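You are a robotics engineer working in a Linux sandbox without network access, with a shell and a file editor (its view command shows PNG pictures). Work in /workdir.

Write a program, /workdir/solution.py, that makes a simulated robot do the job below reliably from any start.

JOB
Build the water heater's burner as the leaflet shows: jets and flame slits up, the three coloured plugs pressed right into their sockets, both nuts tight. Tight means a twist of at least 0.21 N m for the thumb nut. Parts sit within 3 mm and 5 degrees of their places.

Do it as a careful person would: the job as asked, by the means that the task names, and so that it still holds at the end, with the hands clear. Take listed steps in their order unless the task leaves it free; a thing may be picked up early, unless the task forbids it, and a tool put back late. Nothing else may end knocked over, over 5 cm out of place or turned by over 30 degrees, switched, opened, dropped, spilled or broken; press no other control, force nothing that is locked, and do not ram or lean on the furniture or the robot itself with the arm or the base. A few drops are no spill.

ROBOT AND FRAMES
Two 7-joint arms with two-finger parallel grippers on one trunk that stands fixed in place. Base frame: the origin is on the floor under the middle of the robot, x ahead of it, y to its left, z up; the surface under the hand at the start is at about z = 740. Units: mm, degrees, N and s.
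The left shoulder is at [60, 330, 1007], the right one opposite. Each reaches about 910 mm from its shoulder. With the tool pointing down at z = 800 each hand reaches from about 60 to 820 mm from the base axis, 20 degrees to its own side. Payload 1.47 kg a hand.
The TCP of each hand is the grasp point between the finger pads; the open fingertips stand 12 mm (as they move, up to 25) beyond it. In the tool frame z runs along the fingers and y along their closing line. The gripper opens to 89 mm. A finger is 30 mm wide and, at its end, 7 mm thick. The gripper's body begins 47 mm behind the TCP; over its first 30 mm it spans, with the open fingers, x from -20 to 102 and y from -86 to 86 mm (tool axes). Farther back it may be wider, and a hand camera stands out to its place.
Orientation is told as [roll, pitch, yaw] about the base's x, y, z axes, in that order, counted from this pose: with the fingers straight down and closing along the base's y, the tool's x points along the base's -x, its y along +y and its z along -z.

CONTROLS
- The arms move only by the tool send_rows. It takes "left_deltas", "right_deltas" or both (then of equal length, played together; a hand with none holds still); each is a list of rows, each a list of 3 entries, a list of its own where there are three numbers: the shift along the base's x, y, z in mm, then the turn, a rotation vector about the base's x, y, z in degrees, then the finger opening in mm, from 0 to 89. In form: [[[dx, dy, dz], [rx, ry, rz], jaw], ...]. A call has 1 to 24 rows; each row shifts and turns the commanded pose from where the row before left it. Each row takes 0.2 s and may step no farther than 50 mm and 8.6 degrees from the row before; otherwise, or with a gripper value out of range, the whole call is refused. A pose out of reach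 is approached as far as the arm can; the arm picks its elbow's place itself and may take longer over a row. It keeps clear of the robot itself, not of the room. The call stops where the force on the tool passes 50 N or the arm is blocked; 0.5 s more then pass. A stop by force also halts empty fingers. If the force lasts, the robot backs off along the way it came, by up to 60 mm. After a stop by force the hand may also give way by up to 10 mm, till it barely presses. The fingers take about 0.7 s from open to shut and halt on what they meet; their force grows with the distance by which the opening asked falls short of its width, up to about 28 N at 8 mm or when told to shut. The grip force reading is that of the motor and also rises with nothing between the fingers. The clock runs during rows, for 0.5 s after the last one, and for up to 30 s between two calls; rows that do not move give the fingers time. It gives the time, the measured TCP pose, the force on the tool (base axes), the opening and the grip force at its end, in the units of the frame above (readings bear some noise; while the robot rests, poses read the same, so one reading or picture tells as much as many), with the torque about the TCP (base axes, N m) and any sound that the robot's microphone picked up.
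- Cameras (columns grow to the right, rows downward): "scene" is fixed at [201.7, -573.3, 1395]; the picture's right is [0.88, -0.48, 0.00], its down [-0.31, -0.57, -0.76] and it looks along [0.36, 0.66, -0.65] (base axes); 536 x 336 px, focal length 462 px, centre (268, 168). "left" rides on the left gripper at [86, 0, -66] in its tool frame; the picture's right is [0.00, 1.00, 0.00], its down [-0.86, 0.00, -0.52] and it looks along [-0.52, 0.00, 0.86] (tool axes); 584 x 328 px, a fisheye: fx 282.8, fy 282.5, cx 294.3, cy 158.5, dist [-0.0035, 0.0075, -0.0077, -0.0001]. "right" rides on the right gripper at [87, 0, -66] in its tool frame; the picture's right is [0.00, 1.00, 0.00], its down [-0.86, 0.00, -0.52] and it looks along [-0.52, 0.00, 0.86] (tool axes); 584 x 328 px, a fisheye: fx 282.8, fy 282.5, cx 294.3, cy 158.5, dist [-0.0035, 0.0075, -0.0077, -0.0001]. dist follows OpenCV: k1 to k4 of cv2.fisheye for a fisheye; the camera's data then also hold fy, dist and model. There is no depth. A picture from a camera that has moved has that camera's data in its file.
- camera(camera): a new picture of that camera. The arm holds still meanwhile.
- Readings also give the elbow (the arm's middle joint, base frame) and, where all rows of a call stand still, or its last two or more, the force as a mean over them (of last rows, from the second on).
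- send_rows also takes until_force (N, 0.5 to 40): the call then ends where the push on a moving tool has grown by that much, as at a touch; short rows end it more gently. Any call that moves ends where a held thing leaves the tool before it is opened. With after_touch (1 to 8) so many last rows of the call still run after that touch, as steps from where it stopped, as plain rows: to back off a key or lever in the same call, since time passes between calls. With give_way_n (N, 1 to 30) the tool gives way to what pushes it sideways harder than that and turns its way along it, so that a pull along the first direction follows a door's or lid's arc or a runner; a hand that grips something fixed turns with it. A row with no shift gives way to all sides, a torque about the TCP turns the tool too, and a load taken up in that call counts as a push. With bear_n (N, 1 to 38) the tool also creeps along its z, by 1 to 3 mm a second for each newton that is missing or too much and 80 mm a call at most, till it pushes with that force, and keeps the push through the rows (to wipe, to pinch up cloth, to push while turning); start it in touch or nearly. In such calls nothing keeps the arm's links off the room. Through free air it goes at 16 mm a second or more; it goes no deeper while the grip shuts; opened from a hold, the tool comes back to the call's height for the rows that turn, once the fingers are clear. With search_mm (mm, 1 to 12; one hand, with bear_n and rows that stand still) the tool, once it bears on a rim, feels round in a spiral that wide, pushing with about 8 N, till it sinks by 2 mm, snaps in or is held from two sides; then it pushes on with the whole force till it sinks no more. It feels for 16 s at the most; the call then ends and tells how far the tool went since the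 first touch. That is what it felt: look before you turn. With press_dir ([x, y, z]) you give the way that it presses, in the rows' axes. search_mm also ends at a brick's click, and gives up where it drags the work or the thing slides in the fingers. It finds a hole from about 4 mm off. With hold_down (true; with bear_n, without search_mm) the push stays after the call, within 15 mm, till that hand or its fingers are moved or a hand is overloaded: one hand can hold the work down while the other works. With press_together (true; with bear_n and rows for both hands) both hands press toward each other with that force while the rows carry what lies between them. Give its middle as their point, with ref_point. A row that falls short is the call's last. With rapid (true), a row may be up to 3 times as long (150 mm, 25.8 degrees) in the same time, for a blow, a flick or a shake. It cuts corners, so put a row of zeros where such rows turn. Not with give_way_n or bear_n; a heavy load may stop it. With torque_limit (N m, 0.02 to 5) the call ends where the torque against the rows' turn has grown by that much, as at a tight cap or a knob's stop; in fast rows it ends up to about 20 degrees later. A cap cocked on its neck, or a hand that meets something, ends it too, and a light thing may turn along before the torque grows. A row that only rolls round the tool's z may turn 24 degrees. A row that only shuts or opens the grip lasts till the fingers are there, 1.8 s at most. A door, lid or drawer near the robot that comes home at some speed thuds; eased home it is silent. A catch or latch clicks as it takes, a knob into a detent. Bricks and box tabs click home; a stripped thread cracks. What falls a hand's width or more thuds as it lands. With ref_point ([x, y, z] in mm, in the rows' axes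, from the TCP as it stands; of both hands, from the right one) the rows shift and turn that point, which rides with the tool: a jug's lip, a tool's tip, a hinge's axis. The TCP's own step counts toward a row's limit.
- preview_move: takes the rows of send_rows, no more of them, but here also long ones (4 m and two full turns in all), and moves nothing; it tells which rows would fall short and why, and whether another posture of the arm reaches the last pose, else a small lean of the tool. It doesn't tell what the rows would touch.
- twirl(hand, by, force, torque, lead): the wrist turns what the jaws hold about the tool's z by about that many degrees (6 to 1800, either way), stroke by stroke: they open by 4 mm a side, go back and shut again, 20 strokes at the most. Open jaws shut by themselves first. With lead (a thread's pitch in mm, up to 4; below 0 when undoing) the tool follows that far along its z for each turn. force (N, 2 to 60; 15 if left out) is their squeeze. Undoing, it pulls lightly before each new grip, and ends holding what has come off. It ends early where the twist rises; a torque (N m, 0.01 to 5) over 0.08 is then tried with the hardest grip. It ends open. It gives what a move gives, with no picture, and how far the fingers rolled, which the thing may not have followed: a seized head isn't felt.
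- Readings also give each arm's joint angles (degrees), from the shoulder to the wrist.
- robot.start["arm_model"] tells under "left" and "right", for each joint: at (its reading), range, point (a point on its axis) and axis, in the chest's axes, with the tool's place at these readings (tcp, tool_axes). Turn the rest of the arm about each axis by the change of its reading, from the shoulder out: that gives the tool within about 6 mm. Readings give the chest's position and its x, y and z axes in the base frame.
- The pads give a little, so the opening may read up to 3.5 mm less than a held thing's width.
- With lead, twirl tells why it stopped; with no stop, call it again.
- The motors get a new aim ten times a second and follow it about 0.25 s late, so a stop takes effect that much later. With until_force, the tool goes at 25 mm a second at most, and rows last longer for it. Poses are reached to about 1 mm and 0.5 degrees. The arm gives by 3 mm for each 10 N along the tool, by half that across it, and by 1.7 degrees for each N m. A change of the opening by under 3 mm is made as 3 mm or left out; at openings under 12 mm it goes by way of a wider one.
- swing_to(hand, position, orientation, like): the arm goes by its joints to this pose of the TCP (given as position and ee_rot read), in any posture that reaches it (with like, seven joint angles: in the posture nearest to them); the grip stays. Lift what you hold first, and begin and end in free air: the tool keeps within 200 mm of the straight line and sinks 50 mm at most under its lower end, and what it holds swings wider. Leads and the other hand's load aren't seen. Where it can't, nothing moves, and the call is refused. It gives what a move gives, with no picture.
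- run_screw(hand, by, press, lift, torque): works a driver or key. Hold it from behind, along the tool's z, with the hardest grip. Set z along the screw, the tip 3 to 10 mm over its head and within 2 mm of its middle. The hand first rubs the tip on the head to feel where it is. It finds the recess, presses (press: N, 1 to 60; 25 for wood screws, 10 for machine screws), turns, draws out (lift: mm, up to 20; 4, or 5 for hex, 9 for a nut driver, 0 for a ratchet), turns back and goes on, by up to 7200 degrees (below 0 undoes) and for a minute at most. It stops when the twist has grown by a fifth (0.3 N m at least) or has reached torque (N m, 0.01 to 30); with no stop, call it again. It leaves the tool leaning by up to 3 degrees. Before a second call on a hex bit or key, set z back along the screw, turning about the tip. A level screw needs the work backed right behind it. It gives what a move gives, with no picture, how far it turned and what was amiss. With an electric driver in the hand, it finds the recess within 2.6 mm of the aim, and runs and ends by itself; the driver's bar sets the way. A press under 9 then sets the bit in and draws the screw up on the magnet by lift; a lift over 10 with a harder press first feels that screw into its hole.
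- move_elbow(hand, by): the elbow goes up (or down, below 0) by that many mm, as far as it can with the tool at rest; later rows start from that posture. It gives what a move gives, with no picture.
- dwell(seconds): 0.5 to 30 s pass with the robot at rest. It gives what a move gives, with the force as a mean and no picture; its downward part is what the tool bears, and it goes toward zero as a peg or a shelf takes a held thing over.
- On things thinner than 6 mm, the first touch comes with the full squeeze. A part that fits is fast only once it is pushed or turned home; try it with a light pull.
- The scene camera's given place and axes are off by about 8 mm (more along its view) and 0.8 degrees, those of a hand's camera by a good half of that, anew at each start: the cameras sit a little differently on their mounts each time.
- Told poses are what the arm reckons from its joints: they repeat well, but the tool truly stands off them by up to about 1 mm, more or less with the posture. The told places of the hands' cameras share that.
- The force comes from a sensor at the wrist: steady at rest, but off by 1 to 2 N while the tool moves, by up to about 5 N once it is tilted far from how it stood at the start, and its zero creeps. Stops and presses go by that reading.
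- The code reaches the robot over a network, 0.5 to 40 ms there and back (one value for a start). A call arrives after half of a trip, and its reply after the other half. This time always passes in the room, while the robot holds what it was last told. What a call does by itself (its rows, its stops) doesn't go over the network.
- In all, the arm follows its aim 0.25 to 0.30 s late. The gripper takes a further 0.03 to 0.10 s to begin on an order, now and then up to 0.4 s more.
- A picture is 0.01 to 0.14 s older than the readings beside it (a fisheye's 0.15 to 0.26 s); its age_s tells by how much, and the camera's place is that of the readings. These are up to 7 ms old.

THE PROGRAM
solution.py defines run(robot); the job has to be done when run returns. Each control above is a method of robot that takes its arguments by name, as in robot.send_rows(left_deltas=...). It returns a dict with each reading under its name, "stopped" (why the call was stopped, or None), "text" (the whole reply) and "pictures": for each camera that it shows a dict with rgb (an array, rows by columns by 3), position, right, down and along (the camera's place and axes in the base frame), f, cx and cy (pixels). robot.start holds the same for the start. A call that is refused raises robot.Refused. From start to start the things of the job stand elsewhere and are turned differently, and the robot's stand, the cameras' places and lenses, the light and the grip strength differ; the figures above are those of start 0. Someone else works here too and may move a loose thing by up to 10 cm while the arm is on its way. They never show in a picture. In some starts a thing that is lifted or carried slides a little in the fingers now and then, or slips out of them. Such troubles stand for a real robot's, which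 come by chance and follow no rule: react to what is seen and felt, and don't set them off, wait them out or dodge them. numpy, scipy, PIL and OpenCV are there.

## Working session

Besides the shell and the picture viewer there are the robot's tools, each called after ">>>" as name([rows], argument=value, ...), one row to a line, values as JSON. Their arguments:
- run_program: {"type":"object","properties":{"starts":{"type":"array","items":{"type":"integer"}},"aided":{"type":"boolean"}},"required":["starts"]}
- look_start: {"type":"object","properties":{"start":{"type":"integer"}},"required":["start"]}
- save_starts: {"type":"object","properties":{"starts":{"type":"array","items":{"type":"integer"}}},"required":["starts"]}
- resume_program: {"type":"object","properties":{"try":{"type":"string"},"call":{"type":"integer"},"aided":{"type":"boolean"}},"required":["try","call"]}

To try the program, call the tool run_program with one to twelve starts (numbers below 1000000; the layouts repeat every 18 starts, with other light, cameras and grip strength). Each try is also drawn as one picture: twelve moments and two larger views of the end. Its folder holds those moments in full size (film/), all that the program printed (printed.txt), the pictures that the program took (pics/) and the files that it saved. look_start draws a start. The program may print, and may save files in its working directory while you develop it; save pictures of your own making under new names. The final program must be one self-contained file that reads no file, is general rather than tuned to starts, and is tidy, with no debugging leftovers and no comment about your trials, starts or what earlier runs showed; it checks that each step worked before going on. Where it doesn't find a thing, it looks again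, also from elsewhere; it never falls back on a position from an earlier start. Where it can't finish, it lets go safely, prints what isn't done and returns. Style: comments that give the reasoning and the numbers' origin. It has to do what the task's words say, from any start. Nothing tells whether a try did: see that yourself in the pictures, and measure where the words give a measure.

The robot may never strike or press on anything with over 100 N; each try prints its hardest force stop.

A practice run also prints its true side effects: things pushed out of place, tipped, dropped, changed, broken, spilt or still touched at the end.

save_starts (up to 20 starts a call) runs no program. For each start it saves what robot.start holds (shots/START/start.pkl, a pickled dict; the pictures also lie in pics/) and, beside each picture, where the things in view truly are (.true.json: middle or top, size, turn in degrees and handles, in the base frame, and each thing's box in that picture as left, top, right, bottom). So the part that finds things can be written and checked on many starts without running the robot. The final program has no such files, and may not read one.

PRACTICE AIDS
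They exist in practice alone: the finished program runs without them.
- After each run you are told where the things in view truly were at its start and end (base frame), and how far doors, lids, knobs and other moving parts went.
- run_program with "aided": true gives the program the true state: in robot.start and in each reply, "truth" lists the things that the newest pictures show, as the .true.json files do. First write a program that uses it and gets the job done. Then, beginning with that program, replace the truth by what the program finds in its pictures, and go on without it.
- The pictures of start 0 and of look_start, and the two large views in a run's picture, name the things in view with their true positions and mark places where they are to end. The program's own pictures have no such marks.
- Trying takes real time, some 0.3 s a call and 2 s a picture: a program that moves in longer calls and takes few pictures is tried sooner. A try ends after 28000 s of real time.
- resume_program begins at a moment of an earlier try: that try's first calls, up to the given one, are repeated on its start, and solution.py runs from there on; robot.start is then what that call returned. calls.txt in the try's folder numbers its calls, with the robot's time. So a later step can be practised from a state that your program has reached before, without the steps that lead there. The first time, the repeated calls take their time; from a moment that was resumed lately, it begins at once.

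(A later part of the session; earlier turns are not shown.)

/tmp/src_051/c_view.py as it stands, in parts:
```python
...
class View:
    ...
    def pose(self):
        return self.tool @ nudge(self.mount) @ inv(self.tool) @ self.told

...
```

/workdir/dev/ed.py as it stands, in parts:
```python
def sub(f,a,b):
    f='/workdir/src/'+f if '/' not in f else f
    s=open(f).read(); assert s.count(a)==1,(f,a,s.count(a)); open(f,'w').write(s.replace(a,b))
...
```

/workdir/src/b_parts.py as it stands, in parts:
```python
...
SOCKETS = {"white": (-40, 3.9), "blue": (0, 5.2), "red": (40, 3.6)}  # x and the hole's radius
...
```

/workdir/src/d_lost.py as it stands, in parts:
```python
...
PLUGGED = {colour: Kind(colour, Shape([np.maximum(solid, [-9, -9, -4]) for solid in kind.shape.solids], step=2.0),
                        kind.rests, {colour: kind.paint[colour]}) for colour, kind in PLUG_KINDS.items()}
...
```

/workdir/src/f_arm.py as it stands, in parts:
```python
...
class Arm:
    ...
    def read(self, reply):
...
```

```bash
cd /workdir && cat src/d_lost.py && sed -n 1,330p src/h_job.py
```

```text
# ---------------------------------------------------------------------------------------------
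# Finding a part that has fallen: it may lie any way up, aslant, and on top of other things.
# ---------------------------------------------------------------------------------------------


def standing(shape, turned):
    """The rest in which a shape that is turned so stands with its middle over its spot."""
    rest = turned @ shift(*-shape.middle)
    return shift(z=-shape.foot(rest)) @ rest


def fallen(kind, shape, paint, *ways):
    """A kind with more rests than its usual ones; each is given by a turn and its outline's height."""
    rests = kind.rests + [(standing(shape, turned), level) for turned, level in ways]
    return Kind(kind.name, shape, rests, paint, (0, 360))


ON_SIDE, ON_END, ON_HEAD = turn(0, 90), turn(1, 90), turn(0, 180)
FALLEN = {MANIFOLDS: fallen(MANIFOLDS, MANIFOLD, {"brass": dots((-90, 0, 9), (90, 0, 9), 40)}, (ON_SIDE, 15)),
          BARS: fallen(BARS, BEADED_BAR, {"steel": box(range(-45, 46, 10), (-3, 3), (12, 27, 42))}, (ON_SIDE, 12)),
          STRAPS: fallen(STRAPS, STRAP, {"dark": dots((-105, 0, 4), (105, 0, 4), 40)}, (ON_SIDE, 22)),
          NUTS: fallen(NUTS, NUT, {"brass": circle(0, 0, 9, 9)}, (ON_HEAD, 10), (ON_END, 20)),
          **{kind: fallen(kind, kind.shape, {key: kind.paint[key] for key in (colour, "brass")})
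             for colour, kind in PLUG_KINDS.items()}}
# A plug stands upright only in its socket, which hides all of its pin but 4 mm, give or take as much.
PLUGGED = {colour: Kind(colour, Shape([np.maximum(solid, [-9, -9, -4]) for solid in kind.shape.solids], step=2.0),
                        kind.rests, {colour: kind.paint[colour]}) for colour, kind in PLUG_KINDS.items()}
# Ways to set a fit off anew, about the part's middle: small and large nudges, tilts, and rolls about its length.
JOLTS = [jolt for nudges in (2 * qmc.Halton(6, scramble=False).random(37)[1:] - 1).reshape(3, 12, 6) for jolt in (
    *(nudge(six * (9, 9, 9, 22, 22, 22) / (1 + 2 * (n % 2))) for n, six in enumerate(nudges)),
    *turn(1, [-35, 35]), *turn(0, [90, 270, 180]))]


def unexplained(view, known):
    """A copy of a view that is blind to the edges of the known things."""
    drawn = np.zeros(view.free.shape, np.uint8)
    for thing in known:
        index = thing.shape.shown(apply(inv(thing.pose), view.pose[:3, 3]))
        half = thing.shape.tangents[index] * thing.shape.lengths[index, None] / 2
        ends = view.project(apply(thing.pose, thing.shape.points[index, None] + [[-1], [1]] * half[:, None]))
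        cv2.polylines(drawn, ends.round().astype(np.int32), False, 1, 2)
    view = copy.copy(view)
    view.free = view.free & (drawn == 0)
    return view


def beside(pose, things):
    """The things that could hide or bear a part at a pose."""
    return [t for t in things if t.shape.outside(apply(inv(t.pose), pose[None, :3, 3])).min() < 130]


def perch(kind, pose, known):
    """How far a part is from lying on something: by how much it floats, or is sunk into things.
    A part that is back on its stand hides it, so the stand's height counts as a floor too."""
    shape = kind.shape

    def height(points):
        return min([points[:, 2].min() - TABLE] + [t.shape.outside(apply(inv(t.pose), points)).min() for t in known])

    pierced = min([0] + [shape.outside(apply(inv(pose) @ t.pose, t.shape.points)).min() for t in known])
    core = min(height(apply(pose, (shape.points + 2 * shape.middle) / 3)), 0)
    off_floors = [abs(shape.foot(pose) - shape.foot(rest) - TABLE) for rest, _ in kind.rests]
    return abs(min(height(apply(pose, shape.points)), *off_floors)) - pierced - 4 * core


def belief_in(kind, pose, views, known):
    """Fits a fallen part freely; returns its pose and how well that accounts for the pictures."""
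    if kind is FALLEN[BARS] and pose[2, 2] > 0.9:  # an upright bar is known by its top; its sides mirror other things
        kind = BARS
    elif kind.name in SOCKETS and pose[2, 2] > 0.9:
        kind = PLUGGED[kind.name]
    middle = shift(*apply(pose, kind.shape.middle))
    pose, match = fit(kind.shape, pose, views, (4, 4, 4, 6, 6, 6), middle, known, (4, 2.5, 1.5, 1))
    if pose[2, 2] < -0.7 and kind.shape is not NUT:  # only a nut comes to rest on its head
        return pose, 0.0
    if abs(pose[2, :3]).max() < 0.998 and kind.name not in SOCKETS:  # flat, within 3.6 degrees, is likelier than aslant
        match *= 0.8
    return pose, match * np.sqrt(colour_match(kind, pose, views)) / (1 + (perch(kind, pose, known) / 9) ** 2)


def jolted(kind, pose, views, known, jolts=JOLTS):
    """The best of many fits, each of which starts a little off the best so far."""
    best, middle = belief_in(kind, pose, views, known), shift(*kind.shape.middle)
    for jolt in jolts:
        best = best_of([best, belief_in(kind, best[0] @ middle @ jolt @ inv(middle), views, known)])
    return best


def near_edge(views):
    """The x at which the table begins."""
    share = plan_view(views, TABLE, ["table"], TOP)[..., 2].mean(1)
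    return TOP[0, 0] + CELL * np.argmax(share > share.max() / 2)


def likely_falls(kind, views, known, lost, guesses):
    """A few poses in which a part may lie that was lost at a point, the likeliest first. It is sought on
    the whole table, and near that point also at each height up to the strap's."""
    top = np.maximum(TOP, [near_edge(views) + 20, -np.inf])  # the table's edge itself looks like a part's
    area = np.clip(lost[:2] + [[-220], [220]], *top)
    blind = {view: unexplained(view, known) for view in views}
    spots = [spot for (rest, level), raised in itertools.product(kind.rests, range(0, 100, 9))
             for spot in likely_spots(kind, shift(z=raised) @ rest, level + raised, blind.values(),
                                      area if raised else top, 12)
             if perch(kind, spot[1], beside(spot[1], known)) < 14]
    poses = guesses + [pose for _, pose in sorted(spots, key=lambda spot: -spot[0])[:50]]
    for jolts, count in (([], 10), (JOLTS[:17], 4)):
        fits = [jolted(kind, pose, [blind[view] for view in nearest(views, pose, 6)], beside(pose, known), jolts)
                for pose in poses]
        poses = []
        for pose, _ in sorted(fits, key=lambda seen: -seen[1] / (1 + (norm(seen[0][:2, 3] - lost[:2]) / 300) ** 2)):
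            if len(poses) < count and all(norm(apply(pose - other, kind.shape.middle)) > 10 for other in poses):
                poses.append(pose)
    return poses


def settled(kind, pose, held):
    """A pose put in terms of the rest that it is nearest to, and right into that rest if it is within the error
    of a fit. Round parts look alike at any turn about their axis, the others at a half turn. A plug that
    stands in its socket is given the turn in which it was last `held`."""
    if kind.name in SOCKETS and pose[2, 2] > 0.9:
        return pose @ turn(2, heading(held[:, 0]) - heading(pose[:, 0]))
    spins = turn(2, np.arange(0, 360, 5 if kind.shape is NUT or kind.name in SOCKETS else 180))
    choices = []
    for spun, (rest, _) in itertools.product(pose @ spins, kind.rests):
        flat = turn(2, heading((spun @ inv(rest))[:, 0])) @ rest
        flat = shift(*(apply(pose, kind.shape.middle) - apply(flat, kind.shape.middle))[:2], TABLE) @ flat
        choices.append((norm(apply(spun - flat, kind.shape.corners)).max(), -spun[2, :3] @ rest[2, :3], spun, flat))
    off, _, _, flat = min(choices, key=lambda choice: choice[0])
    return flat if off < 3.5 else min(choices, key=lambda choice: choice[1])[2]


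# ---------------------------------------------------------------------------------------------
# The job.
# ---------------------------------------------------------------------------------------------


class Step:
    """A part's place in the frame's axes, and the turns about it that are as good. `entry` is how high
    above it a part that misses comes to rest; one that sinks `sink` deeper has found its way in."""

    def __init__(self, name, kind, place, yaws, entry, sink):
        self.name, self.kind, self.entry, self.sink = name, kind, entry, sink
        self.places = [place @ turn(2, yaw) for yaw in yaws]

    def holds(self, pose):
        """Whether a part at a pose in the frame's axes has found its way in."""
        off = apply(pose - self.places[0], self.kind.shape.middle)
        return norm(off[:2]) < 4 and off[2] < self.entry - self.sink and pose[2, 2] > 0.99


# In the leaflet's order. The manifold meets its cradle's rim first, and a bar the teeth of the combs.
# Caught by one end only, the manifold tips in the fingers and sinks halfway, so it has to sink farther than that.
# A plug sinks 6 mm or more before its fit begins, a nut 4.5 mm before its thread does.
STEPS = [Step("jet manifold", MANIFOLDS, shift(z=FLOOR), (0, 180), 12.4, 8.5),
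         *[Step(colour + " plug", PLUG_KINDS[colour], shift(x, SOCKET_Y, SOCKET_TOP), range(0, 360, 20), PIN, 4.2)
           for colour, (x, _) in SOCKETS.items()],
         *[Step(f"bar {n + 1}", BARS, shift(x, 0, SLOT_BOTTOM), (90, 270), 20.5, 9) for n, x in enumerate(SLOTS)],
         Step("clamp strap", STRAPS, shift(z=POST_TOP), (0, 180), STUD_TOP - POST_TOP, 9),
         *[Step(f"thumb nut {n + 1}", NUTS, shift(x, 0, POST_TOP + 9), range(0, 360, 45), STUD_TOP - POST_TOP - 9, 2.7)
           for n, x in enumerate((-STUD_X, STUD_X))]]
# Camera places over one half of the table, 410 mm up: close enough together that several see each point.
SURVEY = ((400, 390), (400, 220), (400, 50), (580, 50), (580, 220), (580, 390), (760, 390), (760, 220), (760, 50))
SURVEY_SHIFTS = ((0, 0), (-50, 60), (-20, -50))  # each new survey looks from elsewhere
# Where a part is tried, from its aim: a hole takes it from about 0.6 mm off, so the places are 1.1 mm apart.
# The errors of camera and arm add up to 3 mm at the most. The aim itself is tried again before each ring.
PECKS = [spot for ring in (1, 2, 3) for spot in ((0, 0), *circle(0, 0, 0, 1.1 * ring, 6 * ring)[:, :2])]
SOLID = [FRAME, *(kind.shape for kind in PARTS)]
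TRIES = 8  # at one step: enough to look twice, clear the way, and have the part slip again
TUG = 6.0  # newtons: no part weighs over 2, and the frame would come up at about 13
CLOSE_UP = (5, 3, 2, 1.3, 1, 1)  # search widths in pixels; from close by a millimetre is two of them
SEEN = 0.35  # a shape that is there matches by 0.5 or more


def camera_at(x, y, z, yaw, pitch=31):
    """The tool's pose that puts its camera at a point; at 31 degrees of pitch it looks straight down."""
    return shift(x, y, z) @ turn(2, yaw) @ turn(1, pitch) @ DOWN @ shift(-86, 0, 66)


def parked(side, loaded=False):
    """Where a hand waits; with a load it stays over the table."""
    x, y, z, yaw = (390, 220, 1010, -20) if loaded else (280, 520, 1100, 40)
    return shift(x, y * side, z) @ turn(2, 180 + yaw * side) @ DOWN


def above(tool):
    return shift(*lift_way(tool)) @ tool


class Stuck(Mishap):
    """A part cannot be got at."""


class Job:
    def __init__(self, robot):
        self.arms = {arm.side: arm for arm in (Arm(robot, "left"), Arm(robot, "right"))}
        self.things = []  # everything on the table
        self.frame = None
        self.built = {}  # the parts in the burner, with their poses in the frame's axes
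        self.done = {}  # the steps that are done, with their parts
        self.part = None  # the part in work
        self.load = self.grasp = None  # the part in a hand, and how it was taken
        self.surveys = 0
        self.step = STEPS[0]  # debug
        self.misses = []  # hands and tool poses with which something has gone wrong

    def around(self, thing=None):
        """The things that stand about, but for one and for what is being carried."""
        return [other for other in self.things if other is not thing and other is not self.load]

    def loose(self, kind):
        return [thing for thing in self.things if thing.kind is kind and thing not in self.built]

    def to_do(self):
        return [step for step in STEPS if step not in self.done]

    def in_burner(self, thing, margin=0):
        x, y, _ = apply(inv(self.frame.pose), thing.middle)
        return abs(x) < STUD_X + margin and abs(y) < 59 + margin

    # Moving ------------------------------------------------------------------------------------

    def move(self, arm, goal):
        """Takes a hand to a pose through free air; returns whether the arm could follow."""
        if max(gap(arm.tool, goal)) < 3:
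            return True
        load = None if arm.held is None else apply(arm.held, self.load.shape.corners)
        way = plan_way(arm.tool, goal, arm.side, arm.jaw or arm.width, self.around(), load)
        if way is None:
            raise Mishap("there is no free way for the hand")
        if not arm.follow(way) and arm.stopped != "out of reach":
            raise Mishap(f"the hand was stopped on its way ({arm.stopped})")
        return max(gap(arm.tool, goal)) < 6

    def park(self, arm):
        """Draws an arm back and unwinds it."""
        goal = parked(arm.side, arm.held is not None)
        if not self.move(arm, goal):
            raise Mishap("the arm cannot be drawn back")
        arm.unwind(goal)

    def retreat(self, arm):
        """Gets a hand out of whatever it has run into: it rises till there is a free way back."""
        for _ in range(5):
            try:
                return self.park(arm)
            except Mishap:
                arm.go(above(arm.tool), 10, until_force=15)
        arm.unwind(parked(arm.side, arm.held is not None))

    def travel(self, arm, goal, fresh=False):
        """Takes a hand to its work, with the other one out of the way and no joint at its end."""
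        self.park(self.arms[-arm.side])
        # Past 90 degrees the shoulder is about to turn over, and would soon meet its end.
        if not self.move(arm, goal) or abs(arm.joints[[0, 2]]).max() > (90 if fresh else 165):
            self.park(arm)
            if not self.move(arm, goal):
                raise Mishap("the arm cannot reach its work")

    # Looking -----------------------------------------------------------------------------------

    def overview(self, arm):
        """Pictures of one half of the table, from above everything on it; each time from other places."""
        arm.jaw, views = OPEN, []
        dx, dy = SURVEY_SHIFTS[self.surveys % len(SURVEY_SHIFTS)]
        for x, y in SURVEY:
            arm.go(camera_at(x + dx, (y + dy) * arm.side, 1150, 180))
            views.append(arm.look())
        arm.go(parked(arm.side))
        return views

    def burner(self):
        """The frame and the parts in it as one kind of thing; the bars give it a second outline, 86 mm up."""
        if not self.built:
            return FRAMES
        parts = [apply(place, solid) for thing, place in self.built.items() for solid in thing.shape.solids]
        shape = Shape(FRAME.solids + parts, step=4.0)
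        return Kind("burner", shape, [*FRAMES.rests, (shift(), 86)], FRAMES.paint, FRAMES.yaws)

    def kept(self):
        """The things whose poses are better known than a survey would find them."""
        return [self.frame, *(thing for thing in self.things if thing.handled and thing is not self.part)]

    def survey(self):
        """Looks over the table, again if the frame is not to be seen, and takes stock. Returns the pictures."""
        burner = self.burner()
        for _ in SURVEY_SHIFTS:
            halves = {arm: self.overview(arm) for arm in self.arms.values()}
            self.surveys += 1
            if self.frame is None:
                for own in halves.values():
                    place_camera(own)
                    balance_camera(own)
            views = sum(halves.values(), [])
            leaflets = find_leaflets(views)
            # Plugs hide much of the sockets' colours, so a weak find gets a hearing, and so does the last pose.
            guesses = [thing.pose for thing in find(burner, 1, views, leaflets, least=0.1) + [self.frame] if thing]
            pose, match = best_of(fit(burner.shape, guess, nearest(views, guess, 5)) for guess in guesses)
            print("   survey", len(guesses), self.frame and (pose - self.frame.pose)[:2, 3], round(match, 2))
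            if match > SEEN:
                break
        else:
            raise Mishap("the burner's frame is not to be seen")
        if self.frame is None:
            self.things, self.frame = leaflets, Thing(FRAME, pose, FRAMES)
            for arm, own in halves.items():
                pose = self.calibrate(arm, own, pose)
        self.set_frame(pose)
        self.things = take_stock(views, [*leaflets, *self.kept()])
        print("   stock", [(t.kind.name, t.pose[:3, 3].round().astype(int).tolist()) for t in self.things if t.kind is self.step.kind and t not in self.built])
        return views

    def look_round(self, arm, point, tool, yaws):
        """Pictures of a point from several sides, counted from its bearing. `tool` is the tool's pose from
        the point; where the arm cannot be there, it stays higher or nearer its shoulder."""
        arm.jaw, views = OPEN, []
        inward = (shoulder(arm.side) - point) * [1, 1, 0]
        ways = itertools.product(np.arange(0, 0.5, 0.05), range(0, 121, 30))
        ways = sorted(ways, key=lambda way: 600 * way[0] + way[1])
        for yaw in heading(-inward) + np.array(yaws):
            for share, rise in ways:
                pose = shift(*point + share * inward + rise * UP) @ turn(2, yaw) @ tool
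                if max(view_cost(shift(z=z) @ pose, arm.side, OPEN, self.things) for z in (0, 20)) < 4:
                    with contextlib.suppress(Mishap):
                        self.travel(arm, pose)
                        views.append(arm.look())
                    break
        self.retreat(arm)
        return views

    def look_twice(self, arm, tool, fresh=False):
        """Pictures from one side of a pose over a part, and from that pose. Heights are poorly told by one."""
        stands = [(5, tool)] + [(2 - abs(y) / 40 - z / 90, shift(z=z) @ tool @ shift(y=y))
                                for y in (55, -55, 30, -30) for z in (45, 20)]
        _, aside = min(stands, key=lambda stand: stand[0] + view_cost(stand[1], arm.side, arm.jaw, self.around()))
        views = []
        for pose in (aside, tool):
            self.travel(arm, pose, fresh and not views)
            views.append(arm.look())
        return views

    def calibrate(self, arm, overview, frame):
        """A camera that is turned on its mount sees the frame elsewhere from each side; that tells
        the turn. Returns the frame's pose."""
        close = self.look_round(arm, frame[:3, 3], camera_at(0, 0, 310, 0, 20), (60, 180, 300))
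        for widths in ((5, 4, 3, 2, 1.5), (2, 1.5, 1)):
            views = close + nearest(overview, frame, 3)
            frame, _ = fit(FRAME, frame, views, widths=widths, mount_doubt=(0, 0, 0, 0.5, 0.5, 0.5))
            place_camera(overview)
        return frame

    def begin(self):
        for arm in self.arms.values():
            arm.go(shift(z=max(0, 1060 - arm.tool[2, 3])) @ arm.tool)  # above the leaflets' tops
            arm.go(parked(arm.side))
        self.survey()

    def seek(self, step, views, untouched):
        """Finds the part in work, wherever it has fallen, and takes stock again. Whatever the survey has
        found of its kind, but for the `untouched` poses, may be that part in another rest, or nothing at all."""
        kind, part = FALLEN[step.kind], self.part
        doubtful = [t for t in self.loose(step.kind) if all(gap(t.pose, pose)[0] > 6 for pose in untouched)]
        known = [t for t in self.things if t.kind and t not in doubtful]
        guesses = [t.pose for t in doubtful] + [part.pose, self.frame.pose @ step.places[0]]
        part.trail = part.trail or [part.middle]
        lost, *in_vain = part.trail
        finds = []
        for guess in likely_falls(kind, views, known, lost, guesses):
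            point = apply(guess, kind.shape.middle)
            arm, near = self.arms[1 if point[1] > 0 else -1], beside(guess, known)
            close = self.look_round(arm, point, shift(-60, 0, 110) @ DOWN, (45, 135, 225, 315))
            close = [unexplained(view, near) for view in close + nearest(views, guess, 2)]
            pose, belief = jolted(kind, guess, close, near)
            print("   seek", point, apply(pose, kind.shape.middle), round(np.degrees(np.arccos(pose[2, 2]))), round(belief, 2))
            # A part in the open gets 0.4 to 0.7, one among others 0.3, and a look-alike less. Most often
            # it lies right below where it was lost, and less often where it has been tried for in vain.
            point = apply(pose, kind.shape.middle)
            odds = belief * np.interp(norm((point - lost)[:2]), (30, 100), (1.4, 1))
            odds *= 0.6 ** sum(norm(point - old) < 20 for old in in_vain)
            if max(belief, odds) > 0.25:
                finds.append((pose, odds))
            if belief > 0.45:
                break
        known = [thing for thing in self.things if thing.kind is LEAFLETS] + self.kept()
        if finds:
            part.pose = settled(kind, best_of(finds)[0], part.pose)
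            part.trail.append(part.middle)
            self.things = take_stock(views, [*known, part])
        else:
            self.things = take_stock(views, known, [part])

    def look_again(self, step):
        """Takes stock after a mishap. A part that has been handled, or is missing, may lie any way up."""
        untouched = [thing.pose for thing in self.loose(step.kind) if thing is not self.part]
        views = self.survey()
        if not (self.part and self.part.handled):
            if sum(thing.kind is step.kind for thing in self.things) == PARTS[step.kind]:
                self.part = None
                return
            self.part = Thing(step.kind.shape, (self.part or self.frame).pose, step.kind)
            self.part.handled = True
        self.seek(step, views, untouched)

    def set_frame(self, seen):
        """The frame carries along the parts in it."""
        self.frame.pose = shift(*seen[:2, 3], TABLE) @ turn(2, heading(seen[:, 0]))
        for thing, place in self.built.items():
            thing.pose = self.frame.pose @ place

    def check_frame(self, views):
        """Finds the frame and returns its pose as the camera sees it:
        height and tilt are left free, which takes up the errors of arm and camera."""
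        hiding = [*self.built, *([self.load] if self.load else [])]
        seen, match = fit(FRAME, self.frame.pose, views, (2, 2, 1.5, 0.3, 0.3, 1), others=hiding, widths=CLOSE_UP)
        if match < SEEN:
            raise Mishap("the frame is not where it was")
        self.set_frame(seen)
        return seen

    def check_load(self, arm, view):
        """Sees to it that the part is still in the fingers, and fits it with the hand's own camera. The
        pads hold it square, but it may have slid along them; a plug is tilted, so that can be any way."""
        if not self.still_holds(arm):
            raise Mishap("the part has slipped out of the fingers")
        thing, taken = self.load, arm.tool @ arm.taken
        pads = shift(*apply(arm.tool, [0, 0, 15])) @ turn(2, heading(arm.tool[:3, 1]) - 90)
        pads = pads @ turn(0, np.degrees(np.arcsin(arm.tool[2, 1])))
        doubt = (1.5 if thing.kind.name in SOCKETS else 0.7, 0.3, 1.5, 0.2, 0.5, 0.3)
        thing.pose, _ = fit(thing.shape, taken, [view], doubt, pads, widths=(4, 3, 2, 1.3, 1, 1))
        print("   held", (inv(pads) @ thing.pose @ inv(taken) @ pads)[:3, 3], round(_, 2))
        arm.held = inv(arm.tool) @ thing.pose

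    # Handling ----------------------------------------------------------------------------------

    def pick(self, arm, thing, grasp):
        """Finds a part again from close by, and grips it."""
        tool = thing.pose @ grasp.tool
        roomy = [opening for opening in grasp.opening + np.array([0, 3, 9, 15])
                 if opening <= OPEN and clearance(tool, arm.side, opening, self.around(thing), lift_way(tool))[0] > 4]
        arm.jaw = max(roomy, default=grasp.opening)
        views = self.look_twice(arm, above(tool), fresh=True)
        near = [t for t in self.around(thing) if t.shape in SOLID and gap(t.pose, thing.pose)[0] < 150]
        pose, match = look_closely(thing, views, near, tool[:3, 1])
        print("   pick", (pose - thing.pose)[:3, 3], round(gap(pose, thing.pose)[1], 1), round(match, 2))
        if match < 0.2 or gap(pose, thing.pose)[0] > 25:  # farther off, the grasp has to be planned anew
            raise Mishap("the part is not where it was")
        thing.pose, self.grasp = pose, grasp
        self.take(arm, thing, pose @ grasp.tool, inv(grasp.held), grasp.width)

    def take(self, arm, thing, tool, held, width):
        """Comes down to a pose and grips. `held` is where the part then is in the tool's axes."""
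        opening = arm.jaw
        arm.go(shift(*0.6 * lift_way(tool)) @ tool)
        arm.go(tool, 3, until_force=5)
        if gap(arm.tool, tool)[0] > 4:
            raise Mishap("the fingers met something on their way down")
        arm.grip(0)
        if not -4 < arm.width - width < 3:  # the pads give by up to 3.5 mm
            arm.grip(opening)
            raise Mishap("the fingers did not close on the part")
```

```bash
cd /workdir && sed -n 330,640p src/h_job.py
```

```text
            raise Mishap("the fingers did not close on the part")
        self.load, arm.held, arm.taken = thing, held, held
        thing.handled, thing.trail = True, []

    def lift(self, arm):
        """Lifts the part in the fingers; a nut as high as the studs may have to be run off one first."""
        if self.load.kind is NUTS and self.load.pose[2, 3] > TABLE + POST_TOP:
            self.unscrew(arm)
        if not arm.go(above(arm.tool), 5, until_force=TUG):
            raise Mishap(f"the part did not come up ({arm.stopped})")
        self.check_load(arm, arm.look())

    def release(self, arm):
        arm.press(0)
        self.load.pose = arm.tool @ arm.held
        arm.grip(min(arm.width + 8, OPEN))
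        self.load = arm.held = None
        arm.go(above(arm.tool), 15)

    def lay_down(self, arm, spot):
        """Sets the part in the fingers down at a pose, allowing for how it has slid."""
        thing, tool = self.load, spot @ self.grasp.laid
        self.travel(arm, above(tool))
        self.check_load(arm, arm.look())
        tool = shift(*apply(tool @ (inv(self.grasp.held) - arm.held), thing.shape.middle)[:2]) @ tool
        tool = shift(z=TABLE - thing.shape.foot(tool @ arm.held)) @ tool
        if arm.go(shift(z=6) @ tool, 4, until_force=5):
            arm.go(shift(z=-3) @ tool, 1.5, until_force=3)
        if not self.still_holds(arm):
            raise Mishap("the part has slipped out of the fingers")
        if arm.tool[2, 3] > tool[2, 3] + 12:  # more than it can have slid
            raise Mishap("something lies where the part was to be laid down")
        self.release(arm)
        thing.pose = spot

    def put_aside(self, arm):
        """Lays down the part in the fingers, wherever there is room."""
        handy = (spot for spot in free_spots(self.load, STAGES[self.load.kind][self.grasp.stage], self.around())
                 if stance_cost(spot @ self.grasp.laid, arm.side, arm.width + 8, self.around()) < 4)
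        for spot in itertools.islice(handy, 0, 30, 10):
            with contextlib.suppress(Mishap):
                return self.lay_down(arm, spot)
            if not self.still_holds(arm):
                return
        raise Mishap("there is nowhere to lay the part down")

    def still_holds(self, arm):
        """Whether the part is still in the fingers: they are told to shut, so without it they close.
        A move ends where a part slips out, so the hand is then over the place where it fell."""
        if arm.held is not None:
            arm.rest(3)
            if arm.width < 1:
                self.load.pose = arm.tool @ arm.held
                self.load = arm.held = None
        return arm.held is not None

    def snap_home(self, arm, home):
        """Presses a plug home and lets go. One that is stiff or cocked slides in the fingers instead, and would be
        levered out if the hand went on past `home`. It is then taken by its tip from straight above, so that
        the fingertips come to bear on its shoulder, which stands up to 9 mm high till then."""
        plug, seated = self.load, home @ arm.held
        arm.push_to_snap(home[2, 3] - 2)
        self.release(arm)
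        if "snap" not in arm.heard:
            width = np.ptp(plug.shape.solids[2][:, 0])
            tools = shift(*seated[:3, 3] + (SHOULDER + fingertip(width)) * UP) @ turn(2, range(0, 360, 30)) @ DOWN
            tool = min(tools, key=lambda tool: stance_cost(tool, arm.side, arm.jaw, self.around(plug)))
            self.travel(arm, above(tool))
            self.take(arm, plug, shift(z=9) @ tool, inv(tool) @ seated, width)
            arm.push_to_snap(tool[2, 3] - 5)
            print("   shoulder", arm.heard, (arm.tool - tool)[:3, 3])
            self.release(arm)
        if "snap" not in arm.heard:
            raise Mishap("the plug did not snap home")

    def tighten(self, arm):
        """Runs a nut down its stud. One twirl gives a good two turns, and the thread takes six."""
        arm.press(0)
        turned, tight = 0, False
        while not tight and turned < 12 * 360:
            more, tight = arm.twirl(1800)
            turned += max(more, 360 * (not tight))
        print("   turned", turned, tight)
        if tight and turned > 4 * 360:
            return
        if tight:  # it has jammed on the way
            self.unscrew(arm)
        arm.grip(0)
        raise Mishap("the nut did not run down its stud")

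    def unscrew(self, arm):
        """Turns a nut back till it has come off; the twirl then ends with the fingers on it."""
        wrist = arm.joints[6]
        for _ in range(6):
            arm.twirl(-1800)
            if arm.width < 30:
                break
        arm.grip(0)
        if arm.go(shift(z=15) @ arm.tool, 3, until_force=TUG):
            arm.roll_to(wrist)

    def insert(self, arm, step, place):
        """Brings the part in the fingers over its place, with frame and part in the same picture, and
        lowers it till it is in. Where it meets a rim it feels for the way in, peck by peck.
        Returns the pose in which the tool would have it right home."""
        frame = self.frame.pose

        def tool_at(height):
            return shift(z=height) @ frame @ place @ inv(arm.held)

        def height():
            return (arm.tool @ arm.held - frame @ place)[2, 3]

        # It arrives clear of the studs if the arm reaches that high, as the frame may have been moved.
        clear = max(STUD_TOP + 25 - self.load.shape.foot(place), step.entry + 40)
        arrival = min(np.linspace(clear, step.entry + 30, 6),
                      key=lambda level: view_cost(tool_at(level), arm.side, arm.width, []) - level / 10)
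        self.travel(arm, tool_at(arrival))
        for level in (step.entry + 8, step.entry + 3):
            view = arm.look()
            self.check_load(arm, view)
            frame = self.check_frame([view])
            if not arm.go(tool_at(level), 5, until_force=10):
                raise Mishap(f"the hand was stopped above the burner ({arm.stopped})")
        rim = step.entry
        for offset in PECKS:
            arm.settle(shift(*offset) @ tool_at(step.entry + 3))
            arm.go(shift(z=-3 - height()) @ arm.tool, 1.5, until_force=7)
            print("   touch", round(height(), 1))
            if not self.still_holds(arm):
                break
            if height() < rim - step.sink:
                return shift(z=-height()) @ arm.tool
            rim = max(rim, min(height(), step.entry + 3))
            arm.go(shift(z=3) @ arm.tool)
        raise Mishap("the part did not find its way in")

    def sits(self, arm, thing, place, entry):
        """Whether a part is seen in its place. An end that has caught on a rim stands `entry` high, of which
        the fit shows more than half; its error on a part that lies well is a quarter of that at the most."""
        views = self.look_twice(arm, arm.tool)
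        goal = self.check_frame(views) @ place
        hiding = [self.frame, *self.built]
        pose, match = fit(thing.shape, goal, views, (2, 2, 3, 2, 2, 2), others=hiding, widths=CLOSE_UP)
        print("   confirm", (pose - goal)[:3, 3], rotvec(pose @ inv(goal)), round(match, 2), round(norm(apply(pose - goal, thing.shape.corners)).max(), 1))
        return match > SEEN and norm(apply(pose - goal, thing.shape.corners)).max() < 0.4 * entry

    def seat(self, arm, step, place, home):
        """Makes fast a part that has found its way in. A plug is heard to snap and a nut is felt to come
        tight; the other parts just lie there, so they are looked at, and taken out again if they lie badly."""
        thing = self.load
        wrist = arm.joints[6]
        if step.kind is NUTS:
            self.tighten(arm)
            self.release(arm)
            arm.roll_to(wrist)
        elif step.kind.name in SOCKETS:
            self.snap_home(arm, home)
        else:
            arm.press(8)
            arm.press(0)
            grip = arm.tool, arm.held, arm.width
            self.release(arm)
            if not self.sits(arm, thing, place, step.entry):
                self.take(arm, thing, *grip)
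                raise Mishap("the part does not sit in its place")
        self.built[thing], self.done[step] = place, thing
        thing.pose = self.frame.pose @ place

    def choose(self, step):
        """Chooses the part in work and returns its plan. No other goes in while one lies astray in the burner."""
        loose = sorted(self.loose(step.kind),
                       key=lambda thing: (thing is not self.part, not self.in_burner(thing), abs(thing.pose[1, 3])))
        if not loose or self.part not in (None, loose[0]):
            raise Stuck("the part is not to be seen")
        targets, self.part = [self.frame.pose @ place for place in step.places], loose[0]
        for thing in loose[:1] if self.in_burner(self.part) else loose:
            plan = plan_move(thing, targets, self.around(thing), self.misses)
            if plan:
                self.part = thing
                return plan
        raise Stuck("there is no way to take the part")

    def install(self, step):
        """Takes a part to its place, if need be by way of spots where it is turned or can be gripped better."""
        for _ in range(5):
            side, grasp, pose, final = self.choose(step)
            thing, arm, place = self.part, self.arms[side], inv(self.frame.pose) @ pose
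            print("   plan", "LR"[side < 0], grasp.width, grasp.stage, final, round(norm(lean_and_yaw(thing.pose @ grasp.tool)[0])))
            there = final and step.holds(inv(self.frame.pose) @ thing.pose)  # it has fallen into its place
            if there and step.kind in LONG:
                thing.pose = shift(z=(pose - thing.pose)[2, 3]) @ thing.pose
            self.misses.append((side, thing.pose @ grasp.tool))  # till it has worked
            self.pick(arm, thing, grasp)
            arm.heard = ""
            if there:
                return self.seat(arm, step, place, shift(z=(pose - thing.pose)[2, 3]) @ arm.tool)
            self.lift(arm)
            self.misses[-1] = (side, pose @ grasp.laid)
            if final:
                return self.seat(arm, step, place, self.insert(arm, step, place))
            self.lay_down(arm, pose)
            self.misses.pop()
        raise Mishap("the part could not be laid handily")

    # Mishaps -----------------------------------------------------------------------------------

    def take_out(self):
        """Takes the part in work out of the burner and lays it on the table."""
        thing = self.part
        if thing not in self.things:
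            raise Stuck("the part is not to be seen")
        if self.in_burner(thing, 10):
            picks = ways_to_take(thing, self.around(thing), self.misses)
            if not picks:
                raise Stuck("there is no way to take the part")
            _, side, grasp, _ = picks[0]
            print("   out", thing.kind.name, "LR"[side < 0], grasp.width, grasp.stage, round(norm(lean_and_yaw(thing.pose @ grasp.tool)[0])))
            self.misses.append((side, thing.pose @ grasp.tool))
            self.pick(self.arms[side], thing, grasp)
            self.lift(self.arms[side])
            self.put_aside(self.arms[side])

    def drag(self, thing):
        """Draws a part into the open. The pads grip better than the table does, and 8 N is four times its weight."""
        plan = plan_drag(thing, self.around(thing))
        print("   drag", plan and plan[2])
        if plan:
            side, tool, way = plan
            arm = self.arms[side]
            arm.grip(0)
            self.travel(arm, above(tool), fresh=True)
            arm.go(shift(z=-8) @ tool, 3, until_force=3)
            if arm.stopped and arm.tool[2, 3] < tool[2, 3] + 8:
                arm.go(shift(*way) @ arm.tool, 4, bear_n=8, press_dir=[0, 0, -1])
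                thing.pose, thing.handled = shift(*way) @ thing.pose, True
            arm.go(above(arm.tool), 15)
            self.park(arm)

    def make_room(self):
        """Helps a part that cannot be got at. If it is in the burner, or was lost within a hand's width of it,
        whatever covers the floor there comes out, the manifold only when that was not enough."""
        part, seen = self.part, self.part in self.things
        covers = ([step for step in reversed(self.done) if step.kind in (NUTS, STRAPS, BARS)]
                  or [step for step in self.done if step.kind is MANIFOLDS])
        if covers and self.in_burner(part, 0 if seen else 100):
            for step in covers:
                cover = self.done.pop(step)
                del self.built[cover]
                with contextlib.suppress(Stuck):
                    self.complete(step, cover)
            self.part = part
        elif seen:
            with contextlib.suppress(Mishap):
                self.drag(part)

    def free_hands(self):
        """Empties both hands and parks them. A part that is stuck is left where it is."""
        for arm in self.arms.values():
            if self.still_holds(arm):
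                arm.press(0)
                if arm.go(above(arm.tool), 5, until_force=TUG) or arm.stopped == "out of reach":
                    self.put_aside(arm)
                elif self.still_holds(arm):
                    self.release(arm)
            self.retreat(arm)

    def complete(self, step, cover=None):
        """Does a step, or undoes it by taking out its part, the `cover`. After a mishap it clears up, takes stock anew
        and tries again. A part that has had to be dug out waits on the table till its step is due again."""
        self.misses, self.part, stuck = [], cover, 0
        for tries_left in range(TRIES)[::-1]:
            self.step = step  # debug
            try:
                return self.take_out() if cover or step is not self.to_do()[0] else self.install(step)
            except Mishap as mishap:
                print(f"{step.name}: {mishap}")
                stuck += isinstance(mishap, Stuck)
                if not tries_left or cover and stuck > 1:
                    raise
                cornered = isinstance(mishap, Stuck) and stuck > 1  # a second look has not helped
            self.free_hands()
            if cornered:
                self.make_room()
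            self.look_again(step)

    def build(self):
        self.begin()
        for _ in range(4 * len(STEPS)):  # steps that were undone come again
            if self.to_do():
                print("   \n" + self.to_do()[0].name)
                self.complete(self.to_do()[0])


def run(robot):
    job = Job(robot)
    try:
        job.build()
    except Mishap as mishap:
        print(f"Stopped: {mishap}.")
    try:
        job.free_hands()
    except Mishap as mishap:
        print(f"The hands are not clear: {mishap}.")
    print("Not done: " + ", ".join(step.name for step in job.to_do()) if job.to_do() else "The burner is built.")
```

```bash
cd /workdir && export OPENBLAS_NUM_THREADS=1 && python3 - <<'E'
exec(open('dev/ed.py').read())
sub('d_lost.py','''    if abs(pose[2, :3]).max() < 0.998 and kind.name not in SOCKETS:  # flat, within 3.6 degrees, is likelier than aslant
        match *= 0.8
''','''    if abs(pose[2, :3]).max() < 0.998 and kind.name not in SOCKETS:  # flat, within 3.6 degrees, is likelier than aslant
        match *= 0.8
    if kind in PLUGGED.values():  # from above, about a third of its outline is lost against its socket of like colour
        match *= 1.5
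''')
E
grep -n "class Kind" -A14 src/*.py | head -30; cat dev/t_stand.py | head -50
```

```text
src/d_find.py:20:class Kind:
src/d_find.py-21-    """A sort of thing. `rests` are the ways it can lie, each a pose over its spot on the table and the height
src/d_find.py-22-    of the outline that it shows from above; it is laid down in the first. `paint` gives points of known colour;
src/d_find.py-23-    `yaws` is the range of turns in which it looks different."""
src/d_find.py-24-
src/d_find.py-25-    def __init__(self, name, shape, rests, paint, yaws=(0, 180)):
src/d_find.py-26-        self.name, self.shape, self.rests, self.paint, self.yaws = name, shape, rests, paint, yaws
src/d_find.py-27-
src/d_find.py-28-
src/d_find.py-29-def dots(a, b, count=9):
src/d_find.py-30-    return np.linspace(a, b, count)
src/d_find.py-31-
src/d_find.py-32-
src/d_find.py-33-def plug_kind(colour):
src/d_find.py-34-    paint = {colour: dots((0, 0, 4), (0, 0, 18)), "brass": dots((0, 0, -12), (0, 0, -4)),
# belief in a plug standing in each socket, from the close views of the seeks
exec(open('/workdir/dev/lg.py').read().split("if __name__")[0])
for run,ns in (('053_start3033',(229,444,668)),('053_start3028',(338,546,731,887,1203))):
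    V=runlog(run)
    for k,n in enumerate(ns):
        k=min(k,2)
        F=[p for m in sorted(V) if m<=n for who,nm,p0,p,q in V[m].fits if nm=='frame'][-1];F=shift(*F[:2,3],TABLE)@turn(2,heading(F[:,0]))
        known=[Thing(FRAME,F,FRAMES)]+[Thing(s.kind.shape,F@s.places[0],s.kind) for s in STEPS[:k+1]]
        ids=[m for m in sorted(V) if m<=n];close=[V[m] for m in ids[-4:]];far=[V[m] for m in ids[-22:-4]]
        out=[]
        for j in range(k,3):
            s=STEPS[1+j];g=F@s.places[0];kind=FALLEN[s.kind]
            kn=known+([Thing(STEPS[1+k].kind.shape,shift(z=7)@F@STEPS[1+k].places[0],STEPS[1+k].kind)] if j>k else [])
            vs=[unexplained(v,kn) for v in close+nearest(far,g,2)]
            best=best_of(belief_in(kind,shift(z=z)@g,vs,kn) for z in (0,4,8));pose,b=jolted(kind,best[0],vs,kn)
            P=PLUGGED[kind.name]
            out.append(f"{s.name[:4]} {'IN' if j==k else 'empty'} {b:.2f} at {(pose-g)[:3,3].round(1)} up {pose[2,2]:.2f} col {colour_match(P,pose,vs):.2f} perch {perch(P,pose,kn):.1f}")
        print(run,n,*out,sep='\n   ')
```

```bash
cd /workdir && export OPENBLAS_NUM_THREADS=1 && python3 - <<'E'
exec(open('dev/ed.py').read())
sub('d_lost.py','''  # from above, about a third of its outline is lost against its socket of like colour
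''','''  # end on it shows little of itself, yet several times as much as an empty socket
''')
E
python3 dev/final.py && python3 dev/unused.py; python3 -c "import solution" && awk 'length>120' solution.py; grep -n "print(" solution.py; grep -n "open(\|pickle\|truth\|debug" solution.py; wc solution.py; (time timeout 500 python3 dev/t_stand.py) 2>&1 | tail -32
```

```text
def run
name STEP 315
563:    def footprint(self):
568:        a, b = self.footprint(), other.footprint()
807:        rim = ((thing.footprint()[:, 0] - MAPPED[0]) / GRID).round().astype(np.int32)[:, ::-1].copy()
1957:                print(f"{step.name}: {mishap}")
1979:        print(f"Stopped: {mishap}.")
1983:        print(f"The hands are not clear: {mishap}.")
1984:    print("Not done: " + ", ".join(step.name for step in job.to_do()) if job.to_do() else "The burner is built.")
  1984  14325 105633 solution.py
   whit IN 0.48 at [-1.   0.   8.7] up 1.00 col 0.61 perch 4.6
   blue empty 0.06 at [-4.7 11.   4.5] up 0.96 col 0.09 perch 0.9
   red  empty 0.11 at [4.3 6.3 3.9] up 0.97 col 0.30 perch 0.7
053_start3033
   444
   blue IN 0.38 at [ 1.7 -0.5  4.8] up 1.00 col 0.25 perch 0.7
   red  empty 0.05 at [ -6.7   3.5 -11.9] up 0.98 col 0.68 perch 13.2
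053_start3033
   668
   red  IN 0.38 at [ 1.1 -0.2  6. ] up 1.00 col 0.31 perch 2.0
053_start3028
   338
   whit IN 0.62 at [0.3 1.  5.1] up 1.00 col 0.54 perch 1.1
   blue empty 0.06 at [ 0.5 -5.9  3.2] up 0.92 col 0.08 perch 3.7
   red  empty 0.06 at [  4.4  -7.  -11.2] up 0.92 col 0.72 perch 13.5
053_start3028
   546
   blue IN 0.56 at [-0.1  1.1  5.2] up 1.00 col 0.37 perch 1.1
   red  empty 0.07 at [-1.1 -5.4 -0.3] up 0.99 col 0.41 perch 5.5
053_start3028
   731
   red  IN 0.46 at [0.2 1.1 7.8] up 1.00 col 0.40 perch 3.8
053_start3028
   887
   red  IN 0.32 at [-0.7  0.6 -0.8] up 1.00 col 0.26 perch 5.8
053_start3028
   1203
   red  IN 0.30 at [-0.9 -0.7  0.3] up 0.99 col 0.30 perch 4.4

real	0m45.798s
user	0m43.307s
sys	0m2.016s
```

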